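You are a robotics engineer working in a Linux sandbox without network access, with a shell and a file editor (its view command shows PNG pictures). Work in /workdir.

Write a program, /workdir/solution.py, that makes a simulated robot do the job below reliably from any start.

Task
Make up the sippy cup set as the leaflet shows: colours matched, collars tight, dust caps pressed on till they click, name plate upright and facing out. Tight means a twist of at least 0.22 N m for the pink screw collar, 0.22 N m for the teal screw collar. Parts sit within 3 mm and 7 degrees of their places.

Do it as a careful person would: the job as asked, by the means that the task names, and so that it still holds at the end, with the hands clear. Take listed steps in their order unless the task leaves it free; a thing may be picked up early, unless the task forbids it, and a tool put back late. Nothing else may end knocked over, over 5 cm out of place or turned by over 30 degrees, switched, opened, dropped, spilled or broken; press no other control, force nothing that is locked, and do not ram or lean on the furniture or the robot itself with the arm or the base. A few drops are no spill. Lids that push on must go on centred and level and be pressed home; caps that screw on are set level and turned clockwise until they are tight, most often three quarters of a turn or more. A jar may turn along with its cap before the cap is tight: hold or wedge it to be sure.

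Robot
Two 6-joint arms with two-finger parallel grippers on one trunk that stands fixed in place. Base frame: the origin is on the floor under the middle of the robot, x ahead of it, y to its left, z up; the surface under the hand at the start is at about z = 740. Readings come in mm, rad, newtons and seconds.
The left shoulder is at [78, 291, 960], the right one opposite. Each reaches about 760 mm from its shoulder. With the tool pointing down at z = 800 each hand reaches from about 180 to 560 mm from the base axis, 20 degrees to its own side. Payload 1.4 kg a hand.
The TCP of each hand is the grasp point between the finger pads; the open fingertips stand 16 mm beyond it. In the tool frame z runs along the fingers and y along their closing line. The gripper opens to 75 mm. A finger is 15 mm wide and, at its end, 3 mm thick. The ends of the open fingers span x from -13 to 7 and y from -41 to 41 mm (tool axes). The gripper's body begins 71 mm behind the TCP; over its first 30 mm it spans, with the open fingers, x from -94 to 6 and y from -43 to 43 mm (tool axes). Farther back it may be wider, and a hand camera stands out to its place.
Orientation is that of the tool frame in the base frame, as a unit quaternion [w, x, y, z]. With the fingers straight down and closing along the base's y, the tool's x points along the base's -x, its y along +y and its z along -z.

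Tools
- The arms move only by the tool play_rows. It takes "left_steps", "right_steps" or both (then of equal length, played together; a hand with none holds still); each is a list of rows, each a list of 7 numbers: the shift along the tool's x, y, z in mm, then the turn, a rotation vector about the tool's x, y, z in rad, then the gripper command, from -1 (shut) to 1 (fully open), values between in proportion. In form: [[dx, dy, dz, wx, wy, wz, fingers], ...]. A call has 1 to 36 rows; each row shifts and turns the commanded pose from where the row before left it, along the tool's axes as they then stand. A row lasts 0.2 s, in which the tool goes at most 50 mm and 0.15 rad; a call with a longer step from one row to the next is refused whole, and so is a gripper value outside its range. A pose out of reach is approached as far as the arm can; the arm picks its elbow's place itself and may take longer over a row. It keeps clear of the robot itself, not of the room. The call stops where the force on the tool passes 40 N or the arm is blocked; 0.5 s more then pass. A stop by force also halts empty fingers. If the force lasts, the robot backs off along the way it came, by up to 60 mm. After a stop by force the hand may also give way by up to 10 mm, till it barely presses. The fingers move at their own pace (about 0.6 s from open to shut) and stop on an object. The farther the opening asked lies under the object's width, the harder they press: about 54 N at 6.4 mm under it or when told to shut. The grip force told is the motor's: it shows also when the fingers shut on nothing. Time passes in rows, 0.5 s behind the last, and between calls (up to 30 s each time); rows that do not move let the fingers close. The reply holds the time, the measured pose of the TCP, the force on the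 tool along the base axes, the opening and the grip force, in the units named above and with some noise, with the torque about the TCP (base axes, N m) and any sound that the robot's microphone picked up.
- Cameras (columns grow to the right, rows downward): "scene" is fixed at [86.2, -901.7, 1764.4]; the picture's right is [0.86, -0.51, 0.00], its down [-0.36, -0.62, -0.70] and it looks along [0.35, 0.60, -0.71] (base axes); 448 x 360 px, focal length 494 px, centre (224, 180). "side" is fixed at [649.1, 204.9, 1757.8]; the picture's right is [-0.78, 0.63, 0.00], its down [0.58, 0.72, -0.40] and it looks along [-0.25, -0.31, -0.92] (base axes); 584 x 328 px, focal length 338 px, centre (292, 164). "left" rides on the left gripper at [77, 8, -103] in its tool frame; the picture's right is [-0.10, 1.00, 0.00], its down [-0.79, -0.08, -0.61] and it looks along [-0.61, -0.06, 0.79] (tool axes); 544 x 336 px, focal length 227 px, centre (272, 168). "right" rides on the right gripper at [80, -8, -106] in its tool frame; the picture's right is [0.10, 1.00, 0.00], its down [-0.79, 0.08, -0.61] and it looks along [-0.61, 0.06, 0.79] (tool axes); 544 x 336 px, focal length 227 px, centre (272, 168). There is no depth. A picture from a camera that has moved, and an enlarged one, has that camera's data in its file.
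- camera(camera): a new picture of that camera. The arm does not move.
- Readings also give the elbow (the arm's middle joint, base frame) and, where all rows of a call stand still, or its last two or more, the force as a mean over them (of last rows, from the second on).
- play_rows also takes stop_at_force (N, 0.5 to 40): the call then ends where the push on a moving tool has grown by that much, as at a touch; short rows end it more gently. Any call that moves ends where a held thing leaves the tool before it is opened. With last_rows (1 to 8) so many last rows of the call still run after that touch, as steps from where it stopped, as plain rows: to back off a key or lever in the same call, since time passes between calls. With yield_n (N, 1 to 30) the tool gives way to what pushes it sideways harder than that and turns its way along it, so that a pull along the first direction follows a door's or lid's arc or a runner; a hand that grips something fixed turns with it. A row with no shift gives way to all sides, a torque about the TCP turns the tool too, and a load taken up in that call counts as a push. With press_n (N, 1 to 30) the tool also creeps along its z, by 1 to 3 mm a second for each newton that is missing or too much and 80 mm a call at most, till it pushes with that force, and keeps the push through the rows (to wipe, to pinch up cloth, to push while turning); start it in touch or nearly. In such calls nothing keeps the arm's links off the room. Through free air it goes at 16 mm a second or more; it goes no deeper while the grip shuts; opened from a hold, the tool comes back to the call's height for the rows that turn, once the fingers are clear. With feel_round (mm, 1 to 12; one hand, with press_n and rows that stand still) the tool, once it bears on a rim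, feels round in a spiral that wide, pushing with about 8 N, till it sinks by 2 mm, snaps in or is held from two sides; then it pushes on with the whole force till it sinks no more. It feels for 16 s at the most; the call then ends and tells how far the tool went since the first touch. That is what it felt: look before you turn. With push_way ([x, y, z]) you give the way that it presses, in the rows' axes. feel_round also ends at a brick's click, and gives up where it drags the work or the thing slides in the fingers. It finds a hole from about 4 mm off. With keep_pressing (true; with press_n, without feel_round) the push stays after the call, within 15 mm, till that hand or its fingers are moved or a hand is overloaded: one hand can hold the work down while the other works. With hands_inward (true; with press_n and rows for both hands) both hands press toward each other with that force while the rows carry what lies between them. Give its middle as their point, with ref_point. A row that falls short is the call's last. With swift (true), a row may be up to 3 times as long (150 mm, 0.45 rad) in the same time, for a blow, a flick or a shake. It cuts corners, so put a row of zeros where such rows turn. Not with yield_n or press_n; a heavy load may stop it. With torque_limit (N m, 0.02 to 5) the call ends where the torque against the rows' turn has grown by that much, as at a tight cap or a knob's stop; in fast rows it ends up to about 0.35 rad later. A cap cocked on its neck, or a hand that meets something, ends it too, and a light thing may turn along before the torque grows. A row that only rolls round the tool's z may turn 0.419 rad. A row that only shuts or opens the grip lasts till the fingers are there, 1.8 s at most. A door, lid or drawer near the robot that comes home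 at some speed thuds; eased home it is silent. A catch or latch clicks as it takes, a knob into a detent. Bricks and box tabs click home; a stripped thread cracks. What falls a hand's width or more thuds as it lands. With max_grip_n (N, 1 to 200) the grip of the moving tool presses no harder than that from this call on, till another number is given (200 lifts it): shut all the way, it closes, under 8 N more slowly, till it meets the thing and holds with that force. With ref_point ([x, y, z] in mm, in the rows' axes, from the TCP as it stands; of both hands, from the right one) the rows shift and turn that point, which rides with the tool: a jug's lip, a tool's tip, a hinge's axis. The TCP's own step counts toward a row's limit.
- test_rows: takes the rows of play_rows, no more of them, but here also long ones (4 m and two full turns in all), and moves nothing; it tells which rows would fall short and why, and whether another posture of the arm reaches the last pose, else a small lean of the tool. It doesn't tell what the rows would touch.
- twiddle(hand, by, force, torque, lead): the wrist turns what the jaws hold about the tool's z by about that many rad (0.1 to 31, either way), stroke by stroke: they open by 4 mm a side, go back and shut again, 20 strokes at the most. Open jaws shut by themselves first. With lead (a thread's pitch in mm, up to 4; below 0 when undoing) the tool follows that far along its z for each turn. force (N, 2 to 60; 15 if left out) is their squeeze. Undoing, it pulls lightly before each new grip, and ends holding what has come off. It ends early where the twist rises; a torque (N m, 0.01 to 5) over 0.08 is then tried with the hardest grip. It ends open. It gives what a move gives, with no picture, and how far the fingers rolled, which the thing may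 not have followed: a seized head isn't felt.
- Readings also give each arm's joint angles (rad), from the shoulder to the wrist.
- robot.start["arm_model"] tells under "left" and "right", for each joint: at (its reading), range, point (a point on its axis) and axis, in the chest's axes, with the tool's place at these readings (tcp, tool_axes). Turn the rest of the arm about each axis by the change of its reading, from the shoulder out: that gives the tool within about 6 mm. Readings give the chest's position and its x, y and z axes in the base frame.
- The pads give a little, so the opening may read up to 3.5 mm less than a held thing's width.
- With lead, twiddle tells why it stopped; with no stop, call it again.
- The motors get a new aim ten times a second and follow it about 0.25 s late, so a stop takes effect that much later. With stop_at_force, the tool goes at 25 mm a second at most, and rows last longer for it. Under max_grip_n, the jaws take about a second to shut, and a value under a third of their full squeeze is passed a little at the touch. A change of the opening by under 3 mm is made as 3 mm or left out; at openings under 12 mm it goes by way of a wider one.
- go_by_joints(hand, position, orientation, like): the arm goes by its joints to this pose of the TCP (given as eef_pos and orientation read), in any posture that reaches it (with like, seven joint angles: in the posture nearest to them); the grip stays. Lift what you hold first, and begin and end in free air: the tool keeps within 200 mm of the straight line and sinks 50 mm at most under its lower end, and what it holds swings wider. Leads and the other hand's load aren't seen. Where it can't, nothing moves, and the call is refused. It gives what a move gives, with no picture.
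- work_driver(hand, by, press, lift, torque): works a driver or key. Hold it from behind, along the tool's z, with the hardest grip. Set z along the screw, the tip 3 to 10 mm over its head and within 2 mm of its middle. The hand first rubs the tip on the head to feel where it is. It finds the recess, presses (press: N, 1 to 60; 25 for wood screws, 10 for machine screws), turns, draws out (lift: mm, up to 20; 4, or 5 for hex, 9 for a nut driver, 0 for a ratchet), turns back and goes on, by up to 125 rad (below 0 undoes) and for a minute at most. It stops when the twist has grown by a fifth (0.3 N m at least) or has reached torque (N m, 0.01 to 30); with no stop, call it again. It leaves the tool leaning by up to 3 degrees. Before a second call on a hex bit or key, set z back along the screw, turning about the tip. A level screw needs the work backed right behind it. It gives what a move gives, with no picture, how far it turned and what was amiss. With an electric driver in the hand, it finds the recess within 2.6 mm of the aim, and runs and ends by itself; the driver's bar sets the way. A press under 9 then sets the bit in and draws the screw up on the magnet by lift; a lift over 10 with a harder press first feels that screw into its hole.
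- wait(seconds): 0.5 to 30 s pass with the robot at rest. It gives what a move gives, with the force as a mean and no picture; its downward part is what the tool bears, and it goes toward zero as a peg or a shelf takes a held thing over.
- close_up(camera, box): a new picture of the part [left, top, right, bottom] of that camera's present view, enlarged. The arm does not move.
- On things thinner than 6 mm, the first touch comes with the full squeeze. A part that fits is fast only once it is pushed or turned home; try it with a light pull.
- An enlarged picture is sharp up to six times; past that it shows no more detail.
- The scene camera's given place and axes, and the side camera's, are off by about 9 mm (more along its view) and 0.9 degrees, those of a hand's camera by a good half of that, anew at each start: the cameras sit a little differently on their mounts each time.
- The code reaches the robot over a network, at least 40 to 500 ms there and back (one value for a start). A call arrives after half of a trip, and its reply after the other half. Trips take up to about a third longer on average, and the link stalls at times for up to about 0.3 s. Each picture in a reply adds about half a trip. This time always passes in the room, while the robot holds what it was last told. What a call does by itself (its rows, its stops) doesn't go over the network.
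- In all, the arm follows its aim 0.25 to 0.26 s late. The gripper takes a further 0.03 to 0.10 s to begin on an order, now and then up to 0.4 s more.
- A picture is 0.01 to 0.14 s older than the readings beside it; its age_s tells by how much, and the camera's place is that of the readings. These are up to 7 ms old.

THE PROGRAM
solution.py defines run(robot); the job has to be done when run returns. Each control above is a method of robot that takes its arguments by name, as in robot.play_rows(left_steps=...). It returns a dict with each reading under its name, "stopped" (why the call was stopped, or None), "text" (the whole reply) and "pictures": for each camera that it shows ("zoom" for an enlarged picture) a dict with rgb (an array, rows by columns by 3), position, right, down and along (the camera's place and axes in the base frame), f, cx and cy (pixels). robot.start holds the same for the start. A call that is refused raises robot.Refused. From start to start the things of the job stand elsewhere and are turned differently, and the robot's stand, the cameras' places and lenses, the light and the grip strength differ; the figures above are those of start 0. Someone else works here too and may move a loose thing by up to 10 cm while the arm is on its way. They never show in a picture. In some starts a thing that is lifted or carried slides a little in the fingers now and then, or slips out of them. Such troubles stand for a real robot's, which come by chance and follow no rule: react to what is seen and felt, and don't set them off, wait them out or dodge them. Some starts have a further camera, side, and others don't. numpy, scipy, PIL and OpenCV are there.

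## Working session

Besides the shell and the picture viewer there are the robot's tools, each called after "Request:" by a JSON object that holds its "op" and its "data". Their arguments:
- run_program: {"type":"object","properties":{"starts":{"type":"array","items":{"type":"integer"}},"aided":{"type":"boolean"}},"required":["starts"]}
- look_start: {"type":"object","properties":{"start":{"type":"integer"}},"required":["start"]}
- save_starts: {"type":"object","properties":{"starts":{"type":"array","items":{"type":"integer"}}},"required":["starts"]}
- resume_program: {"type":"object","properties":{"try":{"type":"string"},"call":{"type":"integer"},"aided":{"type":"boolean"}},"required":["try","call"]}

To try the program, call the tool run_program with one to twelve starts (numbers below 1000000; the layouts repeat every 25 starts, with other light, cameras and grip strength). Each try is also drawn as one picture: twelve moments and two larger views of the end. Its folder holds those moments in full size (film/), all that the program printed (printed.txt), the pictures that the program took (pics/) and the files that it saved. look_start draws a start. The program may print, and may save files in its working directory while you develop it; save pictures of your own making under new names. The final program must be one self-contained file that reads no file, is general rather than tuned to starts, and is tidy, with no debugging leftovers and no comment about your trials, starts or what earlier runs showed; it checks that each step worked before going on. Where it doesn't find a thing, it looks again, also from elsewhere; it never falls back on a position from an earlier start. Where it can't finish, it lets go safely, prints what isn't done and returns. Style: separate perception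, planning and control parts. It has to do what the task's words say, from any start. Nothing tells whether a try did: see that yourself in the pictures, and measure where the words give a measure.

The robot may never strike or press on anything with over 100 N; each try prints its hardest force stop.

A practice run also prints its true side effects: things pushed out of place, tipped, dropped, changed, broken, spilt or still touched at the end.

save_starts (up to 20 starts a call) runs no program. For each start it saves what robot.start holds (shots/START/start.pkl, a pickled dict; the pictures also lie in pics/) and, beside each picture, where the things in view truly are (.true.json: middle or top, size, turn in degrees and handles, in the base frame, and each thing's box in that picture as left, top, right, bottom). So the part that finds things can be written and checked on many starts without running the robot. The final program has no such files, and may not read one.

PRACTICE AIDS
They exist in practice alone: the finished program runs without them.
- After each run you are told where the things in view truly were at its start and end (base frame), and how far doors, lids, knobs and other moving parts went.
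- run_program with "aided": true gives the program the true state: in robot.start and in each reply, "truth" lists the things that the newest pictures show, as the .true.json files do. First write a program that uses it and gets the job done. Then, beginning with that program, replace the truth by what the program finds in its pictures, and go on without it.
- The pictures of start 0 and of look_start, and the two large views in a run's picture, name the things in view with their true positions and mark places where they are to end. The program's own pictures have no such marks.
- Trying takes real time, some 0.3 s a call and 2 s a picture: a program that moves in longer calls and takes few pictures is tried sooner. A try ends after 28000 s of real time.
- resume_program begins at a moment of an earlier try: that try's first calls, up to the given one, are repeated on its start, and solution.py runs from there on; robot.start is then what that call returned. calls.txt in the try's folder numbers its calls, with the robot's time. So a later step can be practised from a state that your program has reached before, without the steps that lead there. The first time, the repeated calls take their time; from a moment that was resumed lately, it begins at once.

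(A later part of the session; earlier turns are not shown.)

Request:
{"op": "run_program", "data": {"starts": [210,211,212,214,215,216,217,218,219,220,221,223]}}

```text
start 210: the program ran to its end; ended at 1231 s after 945 calls; force stops 0; side effects: none; picture: runs/038_start210/film.png
truly, at the start (base frame, mm): bamboo gift stand middle [486.0, -315.0, 762.0], turned -90.0 degrees; pink sippy cup middle [459.0, -105.0, 804.0], turned -99.0 degrees; pink handle ring middle [384.0, 293.0, 766.0], turned 148.0 degrees; drinking spout middle [575.0, 103.0, 758.0], turned 52.0 degrees; teal sippy cup middle [493.0, -25.0, 804.0], turned -90.0 degrees; teal handle ring middle [373.0, 39.0, 779.0], turned -90.0 degrees; drinking spout middle [561.0, 281.0, 758.0], turned -161.0 degrees; name plate middle [365.0, -385.0, 772.0], turned -90.0 degrees; pink screw collar middle [369.0, -105.0, 759.0], turned 2.0 degrees; pink dust cap middle [493.0, 60.0, 766.0], turned 90.0 degrees; teal screw collar middle [352.0, -190.0, 759.0], turned -74.0 degrees; teal dust cap middle [304.0, -346.0, 762.0], turned -39.0 degrees; wooden block middle [373.0, 39.0, 776.0], turned -90.0 degrees; wooden block middle [373.0, 187.0, 776.0], turned -90.0 degrees; black kit board middle [435.0, -115.0, 751.0], turned -90.0 degrees
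truly, at the end (base frame, mm): bamboo gift stand middle [491.0, -316.0, 762.0], turned -90.0 degrees; pink sippy cup middle [499.0, -247.0, 816.0], turned -121.0 degrees; pink handle ring middle [499.0, -247.0, 829.0], turned 87.0 degrees; drinking spout middle [499.0, -248.0, 883.0], turned 51.0 degrees; teal sippy cup middle [498.0, -384.0, 816.0], turned -138.0 degrees; teal handle ring middle [498.0, -384.0, 829.0], turned -90.0 degrees; drinking spout middle [498.0, -384.0, 883.0], turned 36.0 degrees; name plate middle [450.0, -315.0, 784.0], turned -90.0 degrees; pink screw collar middle [499.0, -247.0, 871.0], turned 146.0 degrees; pink dust cap middle [499.0, -247.0, 894.0], turned 74.0 degrees; teal screw collar middle [498.0, -384.0, 871.0], turned 79.0 degrees; teal dust cap middle [498.0, -384.0, 894.0], turned -63.0 degrees; wooden block middle [374.0, 187.0, 776.0], turned -90.0 degrees; black kit board middle [436.0, -115.0, 751.0], turned -90.0 degrees
The sippy cup set is made up.

start 211: the program ran to its end; ended at 1814 s after 1368 calls; force stops 0; side effects: none; picture: runs/038_start211/film.png
truly, at the start (base frame, mm): bamboo gift stand middle [536.0, -365.0, 762.0], turned -90.0 degrees; pink sippy cup middle [584.0, -175.0, 804.0], turned 153.0 degrees; pink handle ring middle [532.0, 219.0, 766.0], turned 4.0 degrees; drinking spout middle [636.0, 92.0, 758.0], turned -131.0 degrees; teal sippy cup middle [486.0, -117.0, 804.0], turned -163.0 degrees; teal handle ring middle [423.0, -11.0, 779.0], turned -90.0 degrees; drinking spout middle [414.0, 217.0, 763.0], turned -123.0 degrees; name plate middle [415.0, -435.0, 772.0], turned -90.0 degrees; pink screw collar middle [387.0, -128.0, 759.0], turned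 163.0 degrees; pink dust cap middle [583.0, 12.0, 766.0], turned -87.0 degrees; teal screw collar middle [391.0, -214.0, 759.0], turned 101.0 degrees; teal dust cap middle [349.0, -351.0, 757.0], turned 128.0 degrees; wooden block middle [423.0, -11.0, 776.0], turned -90.0 degrees; wooden block middle [423.0, 137.0, 776.0], turned -90.0 degrees; black kit board middle [485.0, -165.0, 751.0], turned -90.0 degrees
truly, at the end (base frame, mm): bamboo gift stand middle [544.0, -364.0, 762.0], turned -90.0 degrees; pink sippy cup middle [551.0, -296.0, 816.0], turned 117.0 degrees; pink handle ring middle [551.0, -297.0, 829.0], turned -89.0 degrees; drinking spout middle [551.0, -296.0, 883.0], turned 87.0 degrees; teal sippy cup middle [552.0, -432.0, 816.0], turned 160.0 degrees; teal handle ring middle [551.0, -432.0, 829.0], turned -88.0 degrees; drinking spout middle [552.0, -432.0, 883.0], turned 164.0 degrees; name plate middle [502.0, -363.0, 784.0], turned -90.0 degrees; pink screw collar middle [551.0, -296.0, 871.0], turned -106.0 degrees; pink dust cap middle [551.0, -296.0, 894.0], turned -93.0 degrees; teal screw collar middle [552.0, -432.0, 871.0], turned -124.0 degrees; teal dust cap middle [552.0, -432.0, 894.0], turned 107.0 degrees; wooden block middle [424.0, 137.0, 776.0], turned -90.0 degrees; black kit board middle [487.0, -165.0, 751.0], turned -90.0 degrees
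The sippy cup set is made up.

start 212: the program ran to its end; ended at 1777 s after 1278 calls; force stops 0; side effects: none; picture: runs/038_start212/film.png
truly, at the start (base frame, mm): bamboo gift stand middle [536.0, -365.0, 762.0], turned -90.0 degrees; pink sippy cup middle [543.0, -165.0, 804.0], turned -90.0 degrees; pink handle ring middle [376.0, 193.0, 770.0], turned -14.0 degrees; drinking spout middle [529.0, 224.0, 762.0], turned 118.0 degrees; teal sippy cup middle [543.0, -75.0, 804.0], turned -90.0 degrees; teal handle ring middle [423.0, -11.0, 779.0], turned -90.0 degrees; drinking spout middle [641.0, 126.0, 758.0], turned 132.0 degrees; name plate middle [415.0, -435.0, 772.0], turned -90.0 degrees; pink screw collar middle [447.0, -143.0, 759.0], turned -69.0 degrees; pink dust cap middle [566.0, 14.0, 766.0], turned 22.0 degrees; teal screw collar middle [395.0, -247.0, 759.0], turned -157.0 degrees; teal dust cap middle [364.0, -523.0, 762.0], turned 103.0 degrees; black kit board middle [485.0, -165.0, 751.0], turned -90.0 degrees; wooden block middle [423.0, -11.0, 776.0], turned -90.0 degrees; wooden block middle [423.0, 137.0, 776.0], turned -90.0 degrees
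truly, at the end (base frame, mm): bamboo gift stand middle [544.0, -365.0, 762.0], turned -90.0 degrees; pink sippy cup middle [552.0, -298.0, 816.0], turned -110.0 degrees; pink handle ring middle [552.0, -298.0, 829.0], turned -88.0 degrees; drinking spout middle [551.0, -433.0, 883.0], turned 61.0 degrees; teal sippy cup middle [551.0, -433.0, 816.0], turned -109.0 degrees; teal handle ring middle [551.0, -433.0, 829.0], turned -88.0 degrees; drinking spout middle [551.0, -298.0, 883.0], turned 89.0 degrees; name plate middle [504.0, -364.0, 784.0], turned -90.0 degrees; pink screw collar middle [552.0, -298.0, 871.0], turned 83.0 degrees; pink dust cap middle [552.0, -298.0, 894.0], turned 8.0 degrees; teal screw collar middle [551.0, -433.0, 871.0], turned 2.0 degrees; teal dust cap middle [551.0, -433.0, 894.0], turned 128.0 degrees; wooden block middle [424.0, 137.0, 776.0], turned -90.0 degrees; black kit board middle [487.0, -165.0, 751.0], turned -90.0 degrees
Taking stock: the teal spout is not where it should be.
The sippy cup set is made up.

start 214: the program ran to its end; ended at 1873 s after 958 calls; force stops 0; side effects: none; picture: runs/038_start214/film.png
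truly, at the start (base frame, mm): bamboo gift stand middle [535.0, -265.0, 762.0], turned -90.0 degrees; pink sippy cup middle [520.0, -67.0, 804.0], turned -78.0 degrees; pink handle ring middle [495.0, 308.0, 770.0], turned -56.0 degrees; drinking spout middle [623.0, 293.0, 758.0], turned -121.0 degrees; teal sippy cup middle [661.0, 21.0, 785.0], turned -95.0 degrees; teal handle ring middle [423.0, 89.0, 779.0], turned -90.0 degrees; drinking spout middle [350.0, 200.0, 758.0], turned -175.0 degrees; name plate middle [415.0, -335.0, 772.0], turned -90.0 degrees; pink screw collar middle [423.0, -30.0, 759.0], turned 90.0 degrees; pink dust cap middle [587.0, 112.0, 766.0], turned -159.0 degrees; teal screw collar middle [423.0, -120.0, 759.0], turned 90.0 degrees; teal dust cap middle [391.0, -251.0, 766.0], turned 1.0 degrees; wooden block middle [423.0, 237.0, 776.0], turned -90.0 degrees; wooden block middle [423.0, 89.0, 776.0], turned -90.0 degrees; black kit board middle [485.0, -65.0, 751.0], turned -90.0 degrees
truly, at the end (base frame, mm): bamboo gift stand middle [539.0, -262.0, 762.0], turned -91.0 degrees; pink sippy cup middle [547.0, -194.0, 816.0], turned -92.0 degrees; pink handle ring middle [545.0, -195.0, 829.0], turned -92.0 degrees; drinking spout middle [546.0, -193.0, 883.0], turned -173.0 degrees; teal sippy cup middle [535.0, 45.0, 778.0], turned -17.0 degrees; teal handle ring middle [424.0, 89.0, 779.0], turned -90.0 degrees; drinking spout middle [350.0, 200.0, 758.0], turned -175.0 degrees; name plate middle [498.0, -261.0, 784.0], turned -91.0 degrees; pink screw collar middle [547.0, -194.0, 871.0], turned -131.0 degrees; pink dust cap middle [588.0, 113.0, 766.0], turned -159.0 degrees; teal screw collar middle [424.0, -120.0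, 759.0], turned 90.0 degrees; teal dust cap middle [392.0, -251.0, 766.0], turned 1.0 degrees; wooden block middle [423.0, 237.0, 776.0], turned -90.0 degrees; wooden block middle [424.0, 89.0, 776.0], turned -90.0 degrees
Taking stock: the teal cup lies differently.
Taking stock: the teal cup lies differently.
Taking stock: the teal cup lies differently.
Taking stock: the teal cup lies differently.
Taking stock: the teal cup lies differently.
Taking stock: the teal cup lies differently.
Taking stock: the pink cap lies differently.
Taking stock: the pink cap lies differently.
Taking stock: the pink cap lies differently.
Taking stock: the pink cap lies differently.
Taking stock: something has been moved.
Taking stock: the pink cap lies differently.
Not done: put the teal cup into its well; put on the teal handle ring; put a spout on the teal cup; screw the teal collar tight; turn the teal handles along the stand; press on the teal dust cap; press on the pink dust cap; leave the teal handles along the stand; leave the pink handles along the stand.

start 215: the program ran to its end; ended at 1664 s after 986 calls; force stops 0; side effects: none; picture: runs/038_start215/film.png
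truly, at the start (base frame, mm): bamboo gift stand middle [436.0, -365.0, 762.0], turned -90.0 degrees; pink sippy cup middle [490.0, -173.0, 804.0], turned -25.0 degrees; pink handle ring middle [270.0, 151.0, 758.0], turned -122.0 degrees; drinking spout middle [529.0, 47.0, 758.0], turned -54.0 degrees; teal sippy cup middle [443.0, -75.0, 804.0], turned -90.0 degrees; teal handle ring middle [323.0, -11.0, 779.0], turned -90.0 degrees; drinking spout middle [419.0, 151.0, 767.0], turned 171.0 degrees; name plate middle [315.0, -435.0, 772.0], turned -90.0 degrees; pink screw collar middle [383.0, -162.0, 759.0], turned -71.0 degrees; pink dust cap middle [404.0, 15.0, 766.0], turned 87.0 degrees; teal screw collar middle [301.0, -223.0, 759.0], turned -171.0 degrees; teal dust cap middle [265.0, -476.0, 764.0], turned 7.0 degrees; wooden block middle [323.0, -11.0, 776.0], turned -90.0 degrees; wooden block middle [323.0, 137.0, 776.0], turned -90.0 degrees; black kit board middle [385.0, -165.0, 751.0], turned -90.0 degrees
truly, at the end (base frame, mm): bamboo gift stand middle [439.0, -364.0, 762.0], turned -90.0 degrees; pink sippy cup middle [447.0, -296.0, 816.0], turned -38.0 degrees; pink handle ring middle [448.0, -296.0, 829.0], turned 88.0 degrees; teal sippy cup middle [446.0, -431.0, 816.0], turned -84.0 degrees; teal handle ring middle [446.0, -431.0, 829.0], turned -93.0 degrees; drinking spout middle [446.0, -431.0, 883.0], turned -173.0 degrees; name plate middle [399.0, -363.0, 784.0], turned -90.0 degrees; pink screw collar middle [447.0, -296.0, 871.0], turned 102.0 degrees; pink dust cap middle [447.0, -296.0, 894.0], turned 9.0 degrees; teal screw collar middle [446.0, -431.0, 871.0], turned 0.0 degrees; teal dust cap middle [446.0, -431.0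, 894.0], turned 18.0 degrees; wooden block middle [323.0, 137.0, 776.0], turned -90.0 degrees; black kit board middle [386.0, -165.0, 751.0], turned -90.0 degrees; towel basket middle [585.0, 440.0, 775.0], turned -90.0 degrees
The sippy cup set is made up.

start 216: the program ran to its end; ended at 1952 s after 1185 calls; force stops 0; side effects: none; picture: runs/038_start216/film.png
truly, at the start (base frame, mm): bamboo gift stand middle [536.0, -365.0, 762.0], turned -90.0 degrees; pink sippy cup middle [543.0, -165.0, 804.0], turned -90.0 degrees; pink handle ring middle [419.0, 231.0, 770.0], turned 61.0 degrees; drinking spout middle [588.0, 190.0, 767.0], turned 85.0 degrees; teal sippy cup middle [561.0, -75.0, 804.0], turned -24.0 degrees; teal handle ring middle [423.0, -11.0, 779.0], turned -90.0 degrees; drinking spout middle [570.0, 96.0, 767.0], turned -176.0 degrees; name plate middle [415.0, -435.0, 772.0], turned -90.0 degrees; pink screw collar middle [423.0, -130.0, 759.0], turned 90.0 degrees; pink dust cap middle [592.0, 17.0, 766.0], turned -12.0 degrees; teal screw collar middle [402.0, -207.0, 759.0], turned 4.0 degrees; teal dust cap middle [349.0, -470.0, 757.0], turned -58.0 degrees; wooden block middle [423.0, 137.0, 776.0], turned -90.0 degrees; black kit board middle [485.0, -165.0, 751.0], turned -90.0 degrees; wooden block middle [423.0, -11.0, 776.0], turned -90.0 degrees
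truly, at the end (base frame, mm): bamboo gift stand middle [545.0, -364.0, 762.0], turned -90.0 degrees; pink sippy cup middle [553.0, -295.0, 816.0], turned -116.0 degrees; pink handle ring middle [553.0, -295.0, 829.0], turned -92.0 degrees; drinking spout middle [553.0, -295.0, 883.0], turned -1.0 degrees; teal sippy cup middle [552.0, -431.0, 816.0], turned -51.0 degrees; teal handle ring middle [552.0, -431.0, 829.0], turned -90.0 degrees; drinking spout middle [552.0, -431.0, 883.0], turned 144.0 degrees; name plate middle [505.0, -363.0, 784.0], turned -90.0 degrees; pink screw collar middle [553.0, -295.0, 871.0], turned -127.0 degrees; pink dust cap middle [553.0, -295.0, 894.0], turned 6.0 degrees; teal screw collar middle [552.0, -431.0, 871.0], turned 123.0 degrees; teal dust cap middle [552.0, -431.0, 894.0], turned -36.0 degrees; wooden block middle [424.0, 137.0, 776.0], turned -90.0 degrees; black kit board middle [487.0, -165.0, 751.0], turned -90.0 degrees
The sippy cup set is made up.

start 217: the program ran to its end; ended at 1701 s after 1312 calls; force stops 0; side effects: none; picture: runs/038_start217/film.png
truly, at the start (base frame, mm): bamboo gift stand middle [536.0, -365.0, 762.0], turned -90.0 degrees; pink sippy cup middle [543.0, -165.0, 804.0], turned -90.0 degrees; pink handle ring middle [414.0, 214.0, 766.0], turned -178.0 degrees; drinking spout middle [643.0, 140.0, 758.0], turned -20.0 degrees; teal sippy cup middle [569.0, -76.0, 804.0], turned -11.0 degrees; teal handle ring middle [423.0, -11.0, 779.0], turned -90.0 degrees; drinking spout middle [526.0, 151.0, 767.0], turned -119.0 degrees; name plate middle [415.0, -435.0, 772.0], turned -90.0 degrees; pink screw collar middle [386.0, -116.0, 759.0], turned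 -99.0 degrees; pink dust cap middle [499.0, 10.0, 766.0], turned -38.0 degrees; teal screw collar middle [391.0, -219.0, 759.0], turned 60.0 degrees; teal dust cap middle [350.0, -367.0, 761.0], turned -13.0 degrees; wooden block middle [423.0, 137.0, 776.0], turned -90.0 degrees; wooden block middle [423.0, -11.0, 776.0], turned -90.0 degrees; black kit board middle [485.0, -165.0, 751.0], turned -90.0 degrees
truly, at the end (base frame, mm): bamboo gift stand middle [541.0, -365.0, 762.0], turned -91.0 degrees; pink sippy cup middle [550.0, -297.0, 816.0], turned -108.0 degrees; pink handle ring middle [550.0, -298.0, 829.0], turned 92.0 degrees; drinking spout middle [550.0, -297.0, 883.0], turned -87.0 degrees; teal sippy cup middle [548.0, -433.0, 816.0], turned -60.0 degrees; teal handle ring middle [548.0, -433.0, 829.0], turned -94.0 degrees; drinking spout middle [548.0, -433.0, 883.0], turned -171.0 degrees; name plate middle [501.0, -364.0, 784.0], turned -91.0 degrees; pink screw collar middle [550.0, -297.0, 871.0], turned 42.0 degrees; pink dust cap middle [550.0, -297.0, 894.0], turned -76.0 degrees; teal screw collar middle [548.0, -433.0, 871.0], turned 165.0 degrees; teal dust cap middle [548.0, -433.0, 894.0], turned -33.0 degrees; black kit board middle [487.0, -165.0, 751.0], turned -90.0 degrees
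The sippy cup set is made up.

start 218: the program ran to its end; ended at 1295 s after 980 calls; force stops 0; side effects: none; picture: runs/038_start218/film.png
truly, at the start (base frame, mm): bamboo gift stand middle [486.0, -415.0, 762.0], turned -90.0 degrees; pink sippy cup middle [493.0, -215.0, 804.0], turned -90.0 degrees; pink handle ring middle [325.0, 159.0, 766.0], turned -123.0 degrees; drinking spout middle [441.0, 168.0, 763.0], turned -76.0 degrees; teal sippy cup middle [493.0, -125.0, 804.0], turned -90.0 degrees; teal handle ring middle [373.0, -61.0, 779.0], turned -90.0 degrees; drinking spout middle [562.0, 160.0, 762.0], turned -48.0 degrees; name plate middle [365.0, -485.0, 772.0], turned -90.0 degrees; pink screw collar middle [373.0, -180.0, 759.0], turned 90.0 degrees; pink dust cap middle [487.0, -22.0, 766.0], turned -133.0 degrees; teal screw collar middle [373.0, -270.0, 759.0], turned 90.0 degrees; teal dust cap middle [333.0, -373.0, 766.0], turned 139.0 degrees; wooden block middle [373.0, 87.0, 776.0], turned -90.0 degrees; wooden block middle [373.0, -61.0, 776.0], turned -90.0 degrees; black kit board middle [435.0, -215.0, 751.0], turned -90.0 degrees
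truly, at the end (base frame, mm): bamboo gift stand middle [491.0, -416.0, 762.0], turned -90.0 degrees; pink sippy cup middle [498.0, -348.0, 816.0], turned -98.0 degrees; pink handle ring middle [499.0, -348.0, 829.0], turned 92.0 degrees; drinking spout middle [498.0, -484.0, 883.0], turned -174.0 degrees; teal sippy cup middle [498.0, -485.0, 816.0], turned -142.0 degrees; teal handle ring middle [498.0, -486.0, 829.0], turned -91.0 degrees; drinking spout middle [497.0, -348.0, 883.0], turned -155.0 degrees; name plate middle [451.0, -415.0, 784.0], turned -90.0 degrees; pink screw collar middle [498.0, -348.0, 871.0], turned -112.0 degrees; pink dust cap middle [498.0, -348.0, 894.0], turned -171.0 degrees; teal screw collar middle [498.0, -485.0, 871.0], turned -141.0 degrees; teal dust cap middle [498.0, -485.0, 894.0], turned 127.0 degrees; black kit board middle [436.0, -215.0, 751.0], turned -90.0 degrees; wooden block middle [374.0, 87.0, 776.0], turned -90.0 degrees; wooden block middle [374.0, -61.0, 776.0], turned -90.0 degrees
Taking stock: something has been moved.
The sippy cup set is made up.

start 219: the program ran to its end; ended at 1580 s after 1230 calls; force stops 0; side effects: none; picture: runs/038_start219/film.png
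truly, at the start (base frame, mm): bamboo gift stand middle [536.0, -215.0, 762.0], turned -90.0 degrees; pink sippy cup middle [543.0, -15.0, 804.0], turned -90.0 degrees; pink handle ring middle [351.0, 345.0, 770.0], turned 8.0 degrees; drinking spout middle [642.0, 301.0, 758.0], turned 41.0 degrees; teal sippy cup middle [529.0, 74.0, 804.0], turned 90.0 degrees; teal handle ring middle [423.0, 139.0, 779.0], turned -90.0 degrees; drinking spout middle [494.0, 395.0, 758.0], turned -167.0 degrees; name plate middle [415.0, -285.0, 772.0], turned -90.0 degrees; pink screw collar middle [423.0, 20.0, 759.0], turned 90.0 degrees; pink dust cap middle [609.0, 135.0, 763.0], turned -10.0 degrees; teal screw collar middle [422.0, -55.0, 759.0], turned 82.0 degrees; teal dust cap middle [357.0, -152.0, 762.0], turned -72.0 degrees; wooden block middle [423.0, 287.0, 776.0], turned -90.0 degrees; wooden block middle [423.0, 139.0, 776.0], turned -90.0 degrees; black kit board middle [485.0, -15.0, 751.0], turned -90.0 degrees
truly, at the end (base frame, mm): bamboo gift stand middle [542.0, -213.0, 762.0], turned -90.0 degrees; pink sippy cup middle [550.0, -144.0, 816.0], turned -68.0 degrees; pink handle ring middle [550.0, -145.0, 829.0], turned -90.0 degrees; drinking spout middle [550.0, -145.0, 883.0], turned -2.0 degrees; teal sippy cup middle [550.0, -281.0, 816.0], turned 83.0 degrees; teal handle ring middle [550.0, -281.0, 829.0], turned -90.0 degrees; drinking spout middle [550.0, -281.0, 883.0], turned 124.0 degrees; name plate middle [502.0, -213.0, 784.0], turned -90.0 degrees; pink screw collar middle [550.0, -144.0, 871.0], turned -109.0 degrees; pink dust cap middle [550.0, -144.0, 894.0], turned -25.0 degrees; teal screw collar middle [550.0, -281.0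, 871.0], turned -137.0 degrees; teal dust cap middle [550.0, -281.0, 894.0], turned -102.0 degrees; wooden block middle [424.0, 287.0, 776.0], turned -90.0 degrees; wooden block middle [424.0, 139.0, 776.0], turned -90.0 degrees
Taking stock: the teal cap is not where it should be.
The sippy cup set is made up.

start 220: the program ran to its end; ended at 1549 s after 1204 calls; force stops 0; side effects: none; picture: runs/038_start220/film.png
truly, at the start (base frame, mm): bamboo gift stand middle [536.0, -265.0, 762.0], turned -90.0 degrees; pink sippy cup middle [559.0, -95.0, 804.0], turned 90.0 degrees; pink handle ring middle [409.0, 331.0, 770.0], turned -54.0 degrees; drinking spout middle [571.0, 279.0, 767.0], turned 53.0 degrees; teal sippy cup middle [571.0, 20.0, 804.0], turned 137.0 degrees; teal handle ring middle [423.0, 89.0, 779.0], turned -90.0 degrees; drinking spout middle [587.0, 193.0, 767.0], turned 142.0 degrees; name plate middle [415.0, -335.0, 772.0], turned -90.0 degrees; pink screw collar middle [452.0, -40.0, 759.0], turned -178.0 degrees; pink dust cap middle [510.0, 125.0, 766.0], turned -5.0 degrees; teal screw collar middle [423.0, -120.0, 759.0], turned 90.0 degrees; teal dust cap middle [357.0, -414.0, 762.0], turned 152.0 degrees; wooden block middle [423.0, 89.0, 776.0], turned -90.0 degrees; wooden block middle [423.0, 237.0, 776.0], turned -90.0 degrees; black kit board middle [485.0, -65.0, 751.0], turned -90.0 degrees
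truly, at the end (base frame, mm): bamboo gift stand middle [544.0, -264.0, 762.0], turned -90.0 degrees; pink sippy cup middle [552.0, -196.0, 816.0], turned 91.0 degrees; pink handle ring middle [552.0, -197.0, 829.0], turned -91.0 degrees; drinking spout middle [551.0, -332.0, 883.0], turned 11.0 degrees; teal sippy cup middle [551.0, -333.0, 816.0], turned 153.0 degrees; teal handle ring middle [550.0, -332.0, 829.0], turned -90.0 degrees; drinking spout middle [552.0, -195.0, 883.0], turned 100.0 degrees; name plate middle [504.0, -265.0, 784.0], turned -90.0 degrees; pink screw collar middle [552.0, -196.0, 871.0], turned -34.0 degrees; pink dust cap middle [552.0, -196.0, 894.0], turned 0.0 degrees; teal screw collar middle [551.0, -333.0, 871.0], turned -107.0 degrees; teal dust cap middle [551.0, -333.0, 894.0], turned -129.0 degrees; wooden block middle [424.0, 237.0, 776.0], turned -90.0 degrees
The sippy cup set is made up.

start 221: the program ran to its end; ended at 1992 s after 1189 calls; force stops 0; side effects: none; picture: runs/038_start221/film.png
truly, at the start (base frame, mm): bamboo gift stand middle [536.0, -165.0, 762.0], turned -90.0 degrees; pink sippy cup middle [510.0, 37.0, 804.0], turned -1.0 degrees; pink handle ring middle [384.0, 400.0, 766.0], turned -164.0 degrees; drinking spout middle [530.0, 307.0, 767.0], turned 92.0 degrees; teal sippy cup middle [585.0, 126.0, 804.0], turned 13.0 degrees; teal handle ring middle [423.0, 189.0, 779.0], turned -90.0 degrees; drinking spout middle [608.0, 292.0, 763.0], turned 110.0 degrees; name plate middle [415.0, -235.0, 772.0], turned -90.0 degrees; pink screw collar middle [423.0, 70.0, 759.0], turned 90.0 degrees; pink dust cap middle [503.0, 235.0, 766.0], turned 16.0 degrees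; teal screw collar middle [423.0, -20.0, 759.0], turned 90.0 degrees; teal dust cap middle [368.0, -131.0, 765.0], turned 142.0 degrees; wooden block middle [423.0, 189.0, 776.0], turned -90.0 degrees; black kit board middle [485.0, 35.0, 751.0], turned -90.0 degrees; wooden block middle [423.0, 337.0, 776.0], turned -90.0 degrees
truly, at the end (base frame, mm): bamboo gift stand middle [545.0, -161.0, 762.0], turned -90.0 degrees; pink sippy cup middle [554.0, -93.0, 816.0], turned 8.0 degrees; pink handle ring middle [554.0, -93.0, 829.0], turned 90.0 degrees; drinking spout middle [553.0, -229.0, 883.0], turned -95.0 degrees; teal sippy cup middle [553.0, -229.0, 816.0], turned -165.0 degrees; teal handle ring middle [553.0, -229.0, 829.0], turned 90.0 degrees; drinking spout middle [554.0, -93.0, 883.0], turned 103.0 degrees; name plate middle [505.0, -161.0, 784.0], turned -90.0 degrees; pink screw collar middle [554.0, -93.0, 871.0], turned -105.0 degrees; pink dust cap middle [554.0, -93.0, 894.0], turned 63.0 degrees; teal screw collar middle [553.0, -229.0, 871.0], turned 92.0 degrees; teal dust cap middle [553.0, -229.0, 894.0], turned 17.0 degrees; wooden block middle [424.0, 338.0, 776.0], turned -90.0 degrees; wooden block middle [425.0, 190.0, 776.0], turned -90.0 degrees
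Taking stock: the pink spout is not where it should be.
The sippy cup set is made up.

start 223: the program ran to its end; ended at 1511 s after 1080 calls; force stops 0; side effects: none; picture: runs/038_start223/film.png
truly, at the start (base frame, mm): bamboo gift stand middle [486.0, -415.0, 762.0], turned -90.0 degrees; pink sippy cup middle [450.0, -207.0, 804.0], turned -68.0 degrees; pink handle ring middle [338.0, 175.0, 770.0], turned 109.0 degrees; drinking spout middle [481.0, 133.0, 767.0], turned 104.0 degrees; teal sippy cup middle [493.0, -125.0, 804.0], turned -90.0 degrees; teal handle ring middle [373.0, -61.0, 779.0], turned -90.0 degrees; drinking spout middle [556.0, 192.0, 758.0], turned -9.0 degrees; name plate middle [365.0, -485.0, 772.0], turned -90.0 degrees; pink screw collar middle [357.0, -193.0, 759.0], turned 3.0 degrees; pink dust cap middle [493.0, -40.0, 766.0], turned 90.0 degrees; teal screw collar middle [359.0, -284.0, 759.0], turned 80.0 degrees; teal dust cap middle [300.0, -384.0, 761.0], turned -173.0 degrees; wooden block middle [373.0, 87.0, 776.0], turned -90.0 degrees; wooden block middle [373.0, -61.0, 776.0], turned -90.0 degrees; black kit board middle [435.0, -215.0, 751.0], turned -90.0 degrees; sippy cup leaflet middle [750.0, -237.0, 873.0], turned -70.0 degrees
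truly, at the end (base frame, mm): bamboo gift stand middle [491.0, -416.0, 762.0], turned -90.0 degrees; pink sippy cup middle [499.0, -349.0, 816.0], turned -75.0 degrees; pink handle ring middle [499.0, -350.0, 829.0], turned 89.0 degrees; drinking spout middle [498.0, -485.0, 883.0], turned 96.0 degrees; teal sippy cup middle [498.0, -484.0, 816.0], turned -66.0 degrees; teal handle ring middle [497.0, -485.0, 829.0], turned -92.0 degrees; drinking spout middle [498.0, -349.0, 883.0], turned 165.0 degrees; name plate middle [451.0, -415.0, 784.0], turned -90.0 degrees; pink screw collar middle [499.0, -349.0, 871.0], turned 160.0 degrees; pink dust cap middle [499.0, -349.0, 894.0], turned 45.0 degrees; teal screw collar middle [498.0, -484.0, 871.0], turned -109.0 degrees; teal dust cap middle [498.0, -484.0, 894.0], turned 64.0 degrees; black kit board middle [436.0, -215.0, 751.0], turned -90.0 degrees; wooden block middle [374.0, 87.0, 776.0], turned -90.0 degrees
The sippy cup set is made up.
```

```bash
cd /workdir; cat dev/lg.sh; cat dev/ev.sh; ls runs/038_start214; wc -l src/*.py; cat runs/038_start214/printed.txt | head -50
```

```text
#!/bin/bash
# lg.sh run from to [noplay]
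f=$(ls -d /workdir/runs/$1*|head -1)/log.txt
awk -v a=$2 -v b=$3 '{ if (match($0,/^\[[0-9]+\]/)) n=substr($0,2,RLENGTH-2)+0; if (n>=a && n<=b) print }' $f | ( [ -n "$4" ] && grep -v -E 'play_rows [lr] [0-9]+  \[.*[0-9] +$' || cat ) | sed 's/array//g; s/np.float64//g; s/  */ /g; s/play_rows //; s/stops so far.*//; s/\[ /[/g; s/\. / /g; s/[(),]//g' | cut -c1-${W:-220}
#!/bin/bash
# ev.sh RUNNO : events of all starts of a run
for d in /workdir/runs/$1*; do echo "== $(basename $d)"; grep -E '^\[[0-9]+\] (DONE|FAILED|MISHAP|look.*FAIL|sits.*False|T |! .*stopped)' $d/log.txt | sed 's/  */ /g; s/ clock.*//' | awk '{ if ($2=="DONE") printf "%s%s.%s ", $1, substr($3,1,4), substr($4,1,1); else printf "\n   %s\n", substr($0,1,'${W:-150}') }' | grep -v '^$'; done
calls.txt
dbg
film
film.png
log.txt
looks.pkl
pics
printed.txt
solution.py
start.pkl
state_103.pkl
state_166.pkl
state_200.pkl
state_288.pkl
state_385.pkl
state_471.pkl
state_716.pkl
state_739.pkl
state_796.pkl
state_801.pkl
state_863.pkl
state_957.pkl
survey_128.pkl
survey_196.pkl
survey_225.pkl
survey_254.pkl
survey_26.pkl
survey_283.pkl
survey_313.pkl
survey_827.pkl
survey_858.pkl
survey_889.pkl
survey_920.pkl
survey_952.pkl
survey_99.pkl
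    13 src/00_head.py
   110 src/10_geometry.py
    83 src/15_linkage.py
   170 src/20_shapes.py
    62 src/30_models.py
    62 src/32_gripper.py
   384 src/40_vision.py
   182 src/44_calibration.py
   196 src/46_finding.py
   110 src/47_tracking.py
   144 src/48_scene.py
    98 src/49_eye.py
    90 src/50_grasps.py
   235 src/52_planner.py
    80 src/70_arm.py
   240 src/72_hand.py
    79 src/74_skills.py
   244 src/80_job.py
     7 src/90_run.py
  2589 total
Taking stock: the teal cup lies differently.
Taking stock: the teal cup lies differently.
Taking stock: the teal cup lies differently.
Taking stock: the teal cup lies differently.
Taking stock: the teal cup lies differently.
Taking stock: the teal cup lies differently.
Taking stock: the pink cap lies differently.
Taking stock: the pink cap lies differently.
Taking stock: the pink cap lies differently.
Taking stock: the pink cap lies differently.
Taking stock: something has been moved.
Taking stock: the pink cap lies differently.
Not done: put the teal cup into its well; put on the teal handle ring; put a spout on the teal cup; screw the teal collar tight; turn the teal handles along the stand; press on the teal dust cap; press on the pink dust cap; leave the teal handles along the stand; leave the pink handles along the stand.
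```

```bash
cd /workdir; cat src/80_job.py src/90_run.py
```

```text
# ======================================================================
# The job.
# ======================================================================

# Where each hand looks from: x, y to its own side, z, yaw to its own side and outward tilt in degrees.
LOOKOUTS = [(305, 250, 980, 0, 0), (305, 430, 980, 10, 0), (305, 70, 980, -10, 3),
            (440, 250, 975, 0, 25), (430, 70, 975, -10, 25), (440, 420, 975, 5, 25)]
MOST_MOVES = 24
# How many mishaps a step may have before the other colour gets its turn, round by round.
PATIENCE = (1, 2, 3)


class Job:
    """Each step is a method that makes one move toward its end and tells whether that is reached."""

    def __init__(self, robot):
        self.scene = Scene()
        self.hands = {side: Hand(robot, side, self.scene) for side in ("left", "right")}
        self.planners = {side: hand.planner for side, hand in self.hands.items()}
        self.threads, self.clicked = {}, set()
        # A fit that has nothing to go on raises a ValueError.
        self.mishaps = Mishap, robot.Refused, ValueError

    def use(self, side):
        """Gives a hand, with the other one out of its way."""
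        for hand in self.hands.values():
            if hand.side != side:
                hand.park()
        return self.hands[side]

    def choose(self, plan, what):
        """The hand for which a planning function gives the least cost, and what it planned."""
        plans = {side: plan(planner) for side, planner in self.planners.items()}
        side = min(plans, key=lambda s: plans[s][0] + 2 * self.hands[s].parked)
        if np.isinf(plans[side][0]):
            raise Mishap(f"no hand can {what}")
        return self.use(side), plans[side][1]

    # ---- taking stock

    def shoot(self, hand, swerve=0):
        """Pictures of a hand's side of the table, each with the arm's reading."""
        shots = []
        for x, y, z, yaw, tilt in LOOKOUTS:
            reading = pointing((x, hand.sign * y - 1.5 * swerve, z), (hand.sign * yaw + swerve) * DEG, tilt * DEG)
            tool = hand.eye.calibration.tool(reading)
            if np.isfinite(hand.planner.strain(tool[None], slack=1.0)[0]):
                hand.reach(tool, OPENING, within=25)
                shots.append((hand.eye.picture(), hand.arm.reading))
        return shots

    def overviews(self, swerve):
        return [hand.eye.overview(*shot) for hand in map(self.use, self.hands) for shot in self.shoot(hand, swerve)]

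    def first_views(self):
        """Looks the table over with both hands, and learns the cameras, the board's place and the clutter."""
        series = []
        for hand in map(self.use, self.hands):
            pictures, readings = zip(*self.shoot(hand))
            hand.eye.adapt(pictures)
            series.append((hand.eye.calibration, [hand.eye.view(picture) for picture in pictures], readings))
        views = [view for _, own, _ in series for view in own]
        board = self.scene.put(Thing("board", "board", guess_board(views)))
        for calibration, own, readings in series:
            lock_on(calibration, own, readings, board)
        self.scene.clutter = Clutter(views)
        return views

    def survey(self):
        """Finds all the loose things. Where a part is missing, it looks from other sides as well."""
        views = self.overviews(0) if "board" in self.scene.things else self.first_views()
        self.scene.take_stock(views)
        for swerve in (35, -35):
            if any(thing.kind != "block" for thing in self.scene.missing()):
                views += self.overviews(swerve)
                self.scene.take_stock(views)

    def part(self, name):
        if name not in self.scene.things:
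            raise Mishap(f"the {name} is not to be seen")
        return self.scene.things[name]

    def inspect(self, thing, steps=(), axis=None):
        hand, viewpoint = self.choose(lambda planner: planner.viewpoint(thing, axis), f"look at the {thing.name}")
        hand.inspect(thing, viewpoint, steps)

    # ---- steps

    def seat(self, thing):
        """What a part goes on, and its pose in the frame of that."""
        self.scene.carry_riders()
        anchor, seat = self.scene.seat(thing)
        return self.part(anchor), seat

    def place(self, kind, colour):
        """Brings a part to its seat, by way of other places and the other hand if need be."""
        thing = self.part(f"{colour} {kind}".strip())
        if thing.name in self.scene.riders:
            return True
        anchor, seat = self.seat(thing)
        if not sits(thing, anchor.pose @ seat):
            move = plan_move(thing, anchor.pose @ seat, self.scene, self.planners)
            if move is None:
                raise Mishap(f"no hand can bring the {thing.name} to its place")
            hand = self.use(move.side)
            hand.take(thing, move.grasp)
            if not move.final:
                self.put_by(hand, move.pose)
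                return False
            thing = hand.set_down(anchor, seat)
            if kind != "plate" and hand.eye.look(thing, steps=askew(thing)) and sits(thing, anchor.pose @ seat):
                return self.mount(thing)
        self.inspect(thing, askew(thing), thing.pose[:3, 1] if kind == "plate" else None)
        return sits(thing, anchor.pose @ seat) and self.mount(thing)

    def mount(self, thing):
        anchor, seat = self.seat(thing)
        spin = heading(thing.pose) - heading(anchor.pose) if thing.kind == "ring" else 0
        self.scene.mount(thing, turned(anchor.pose @ seat, UP * spin))
        return True

    def put_by(self, hand, pose):
        anchor = support(pose, self.scene)
        thing = hand.set_down(anchor, inv(anchor.pose) @ pose)
        if not hand.eye.look(thing, steps=() if thing.kind == "plate" else askew(thing)):
            self.scene.stale = True
        elif thing.kind != "plate":
            self.scene.put(stood(thing, self.scene.others(thing)))

    def screw_on(self, colour):
        name = f"{colour} collar"
        if name not in self.scene.riders:
            self.threads[colour] = Thread()
        if not self.place("collar", colour):
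            return False
        collar, cup, thread = self.part(name), self.part(f"{colour} cup"), self.threads[colour]
        hand, (grasp, angle) = self.choose(lambda planner: planner.turn(collar, -STROKE), f"turn the {name}")
        screw(hand, collar, grasp, -angle, thread)
        hand.look(collar)
        height = (collar.pose - cup.pose)[2, 3]
        self.scene.mount(collar, shifted(cup.pose, UP * height))
        if thread.tight and height > COLLAR_DOWN + 3:
            thread.twists.clear()
        return thread.tight

    def square_ring(self, colour):
        """Turns a ring until its handles run along the stand."""
        ring = self.part(f"{colour} ring")
        self.inspect(ring)
        angle = wrap(heading(self.part("stand").pose) - heading(ring.pose), np.pi)
        cup, seat = self.seat(ring)
        self.scene.mount(ring, turned(cup.pose @ seat, -UP * angle))
        if abs(angle) < 3 * DEG:
            return True
        hand, (grasp, angle) = self.choose(lambda planner: planner.turn(ring, angle), f"turn the {ring.name}")
        swivel(hand, ring, grasp, angle)
        self.scene.mount(ring, turned(ring.pose, UP * angle))
        return False

    def cap_on(self, colour):
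        name = f"{colour} cap"
        with self.listening(name):
            if not self.place("cap", colour):
                return False
        if name not in self.clicked:
            cap = self.part(name)
            hand, poke = self.choose(lambda planner: planner.best(cap, POKES), f"press the {name}")
            with self.listening(name):
                press_on(hand, cap, poke)
        if name not in self.clicked:
            del self.scene.riders[name]
            raise Mishap(f"the {name} did not click")
        return True

    @contextlib.contextmanager
    def listening(self, name):
        """Notes a part as clicked home if a click is heard meanwhile."""
        before = [hand.arm.clicks for hand in self.hands.values()]
        try:
            yield
        finally:
            if before != [hand.arm.clicks for hand in self.hands.values()]:
                self.clicked.add(name)

    # ---- carrying the steps out

    def free_hands(self):
        """Sets down whatever is held and backs both hands off."""
        for hand in self.hands.values():
            if hand.held:
                with contextlib.suppress(*self.mishaps):
                    hand.rise(hand.handling.lift)
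            if hand.held:
                stations = sorted(way_stations(hand.load, self.scene), key=lambda pose: hand.best_hold(pose)[0])
                for pose in stations[:2] + [hand.source]:
                    with contextlib.suppress(*self.mishaps):
                        if hand.held:
                            self.put_by(hand, pose)
            with contextlib.suppress(*self.mishaps):
                if hand.held:
                    hand.abandon()
                hand.withdraw()

    def achieve(self, step, colour, patience):
        """Repeats a step until it is done or has had so many mishaps. Tells whether it got done."""
        for _ in range(MOST_MOVES):
            try:
                if self.scene.stale:
                    self.survey()
                if step(colour):
                    return True
            except self.mishaps as mishap:
                print(f"Taking stock: {mishap}.")
                self.free_hands()
                patience, self.scene.stale = patience - 1, True
                if not patience:
                    break
        return False

    def make_up(self):
        """Does the leaflet's steps in their order. Gives those that are not done."""
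        stages = [("put the {} cup into its well", functools.partial(self.place, "cup"), COLOURS),
                  ("put on the {} handle ring", functools.partial(self.place, "ring"), COLOURS),
                  ("put a spout on the {} cup", functools.partial(self.place, "spout"), COLOURS),
                  ("screw the {} collar tight", self.screw_on, COLOURS),
                  ("turn the {} handles along the stand", self.square_ring, COLOURS),
                  ("put the name plate into its slot", functools.partial(self.place, "plate"), [""]),
                  ("press on the {} dust cap", self.cap_on, COLOURS),
                  ("leave the {} handles along the stand", self.square_ring, COLOURS)]
        undone, stuck = [], set()
        for words, step, colours in stages:
            left = [colour for colour in colours if colour not in stuck]
            for patience in PATIENCE:
                left = [colour for colour in left if not self.achieve(step, colour, patience)]
            undone += [words.format(colour) for colour in colours if colour in left or colour in stuck]
            if step != self.square_ring:
                stuck.update(left)
        return undone

    def clear_off(self):
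        self.free_hands()
        for hand in self.hands.values():
            with contextlib.suppress(*self.mishaps):
                hand.park()
def run(robot):
    job = Job(robot)
    try:
        undone = job.make_up()
    finally:
        job.clear_off()
    print("Not done: " + "; ".join(undone) + "." if undone else "The sippy cup set is made up.")
```

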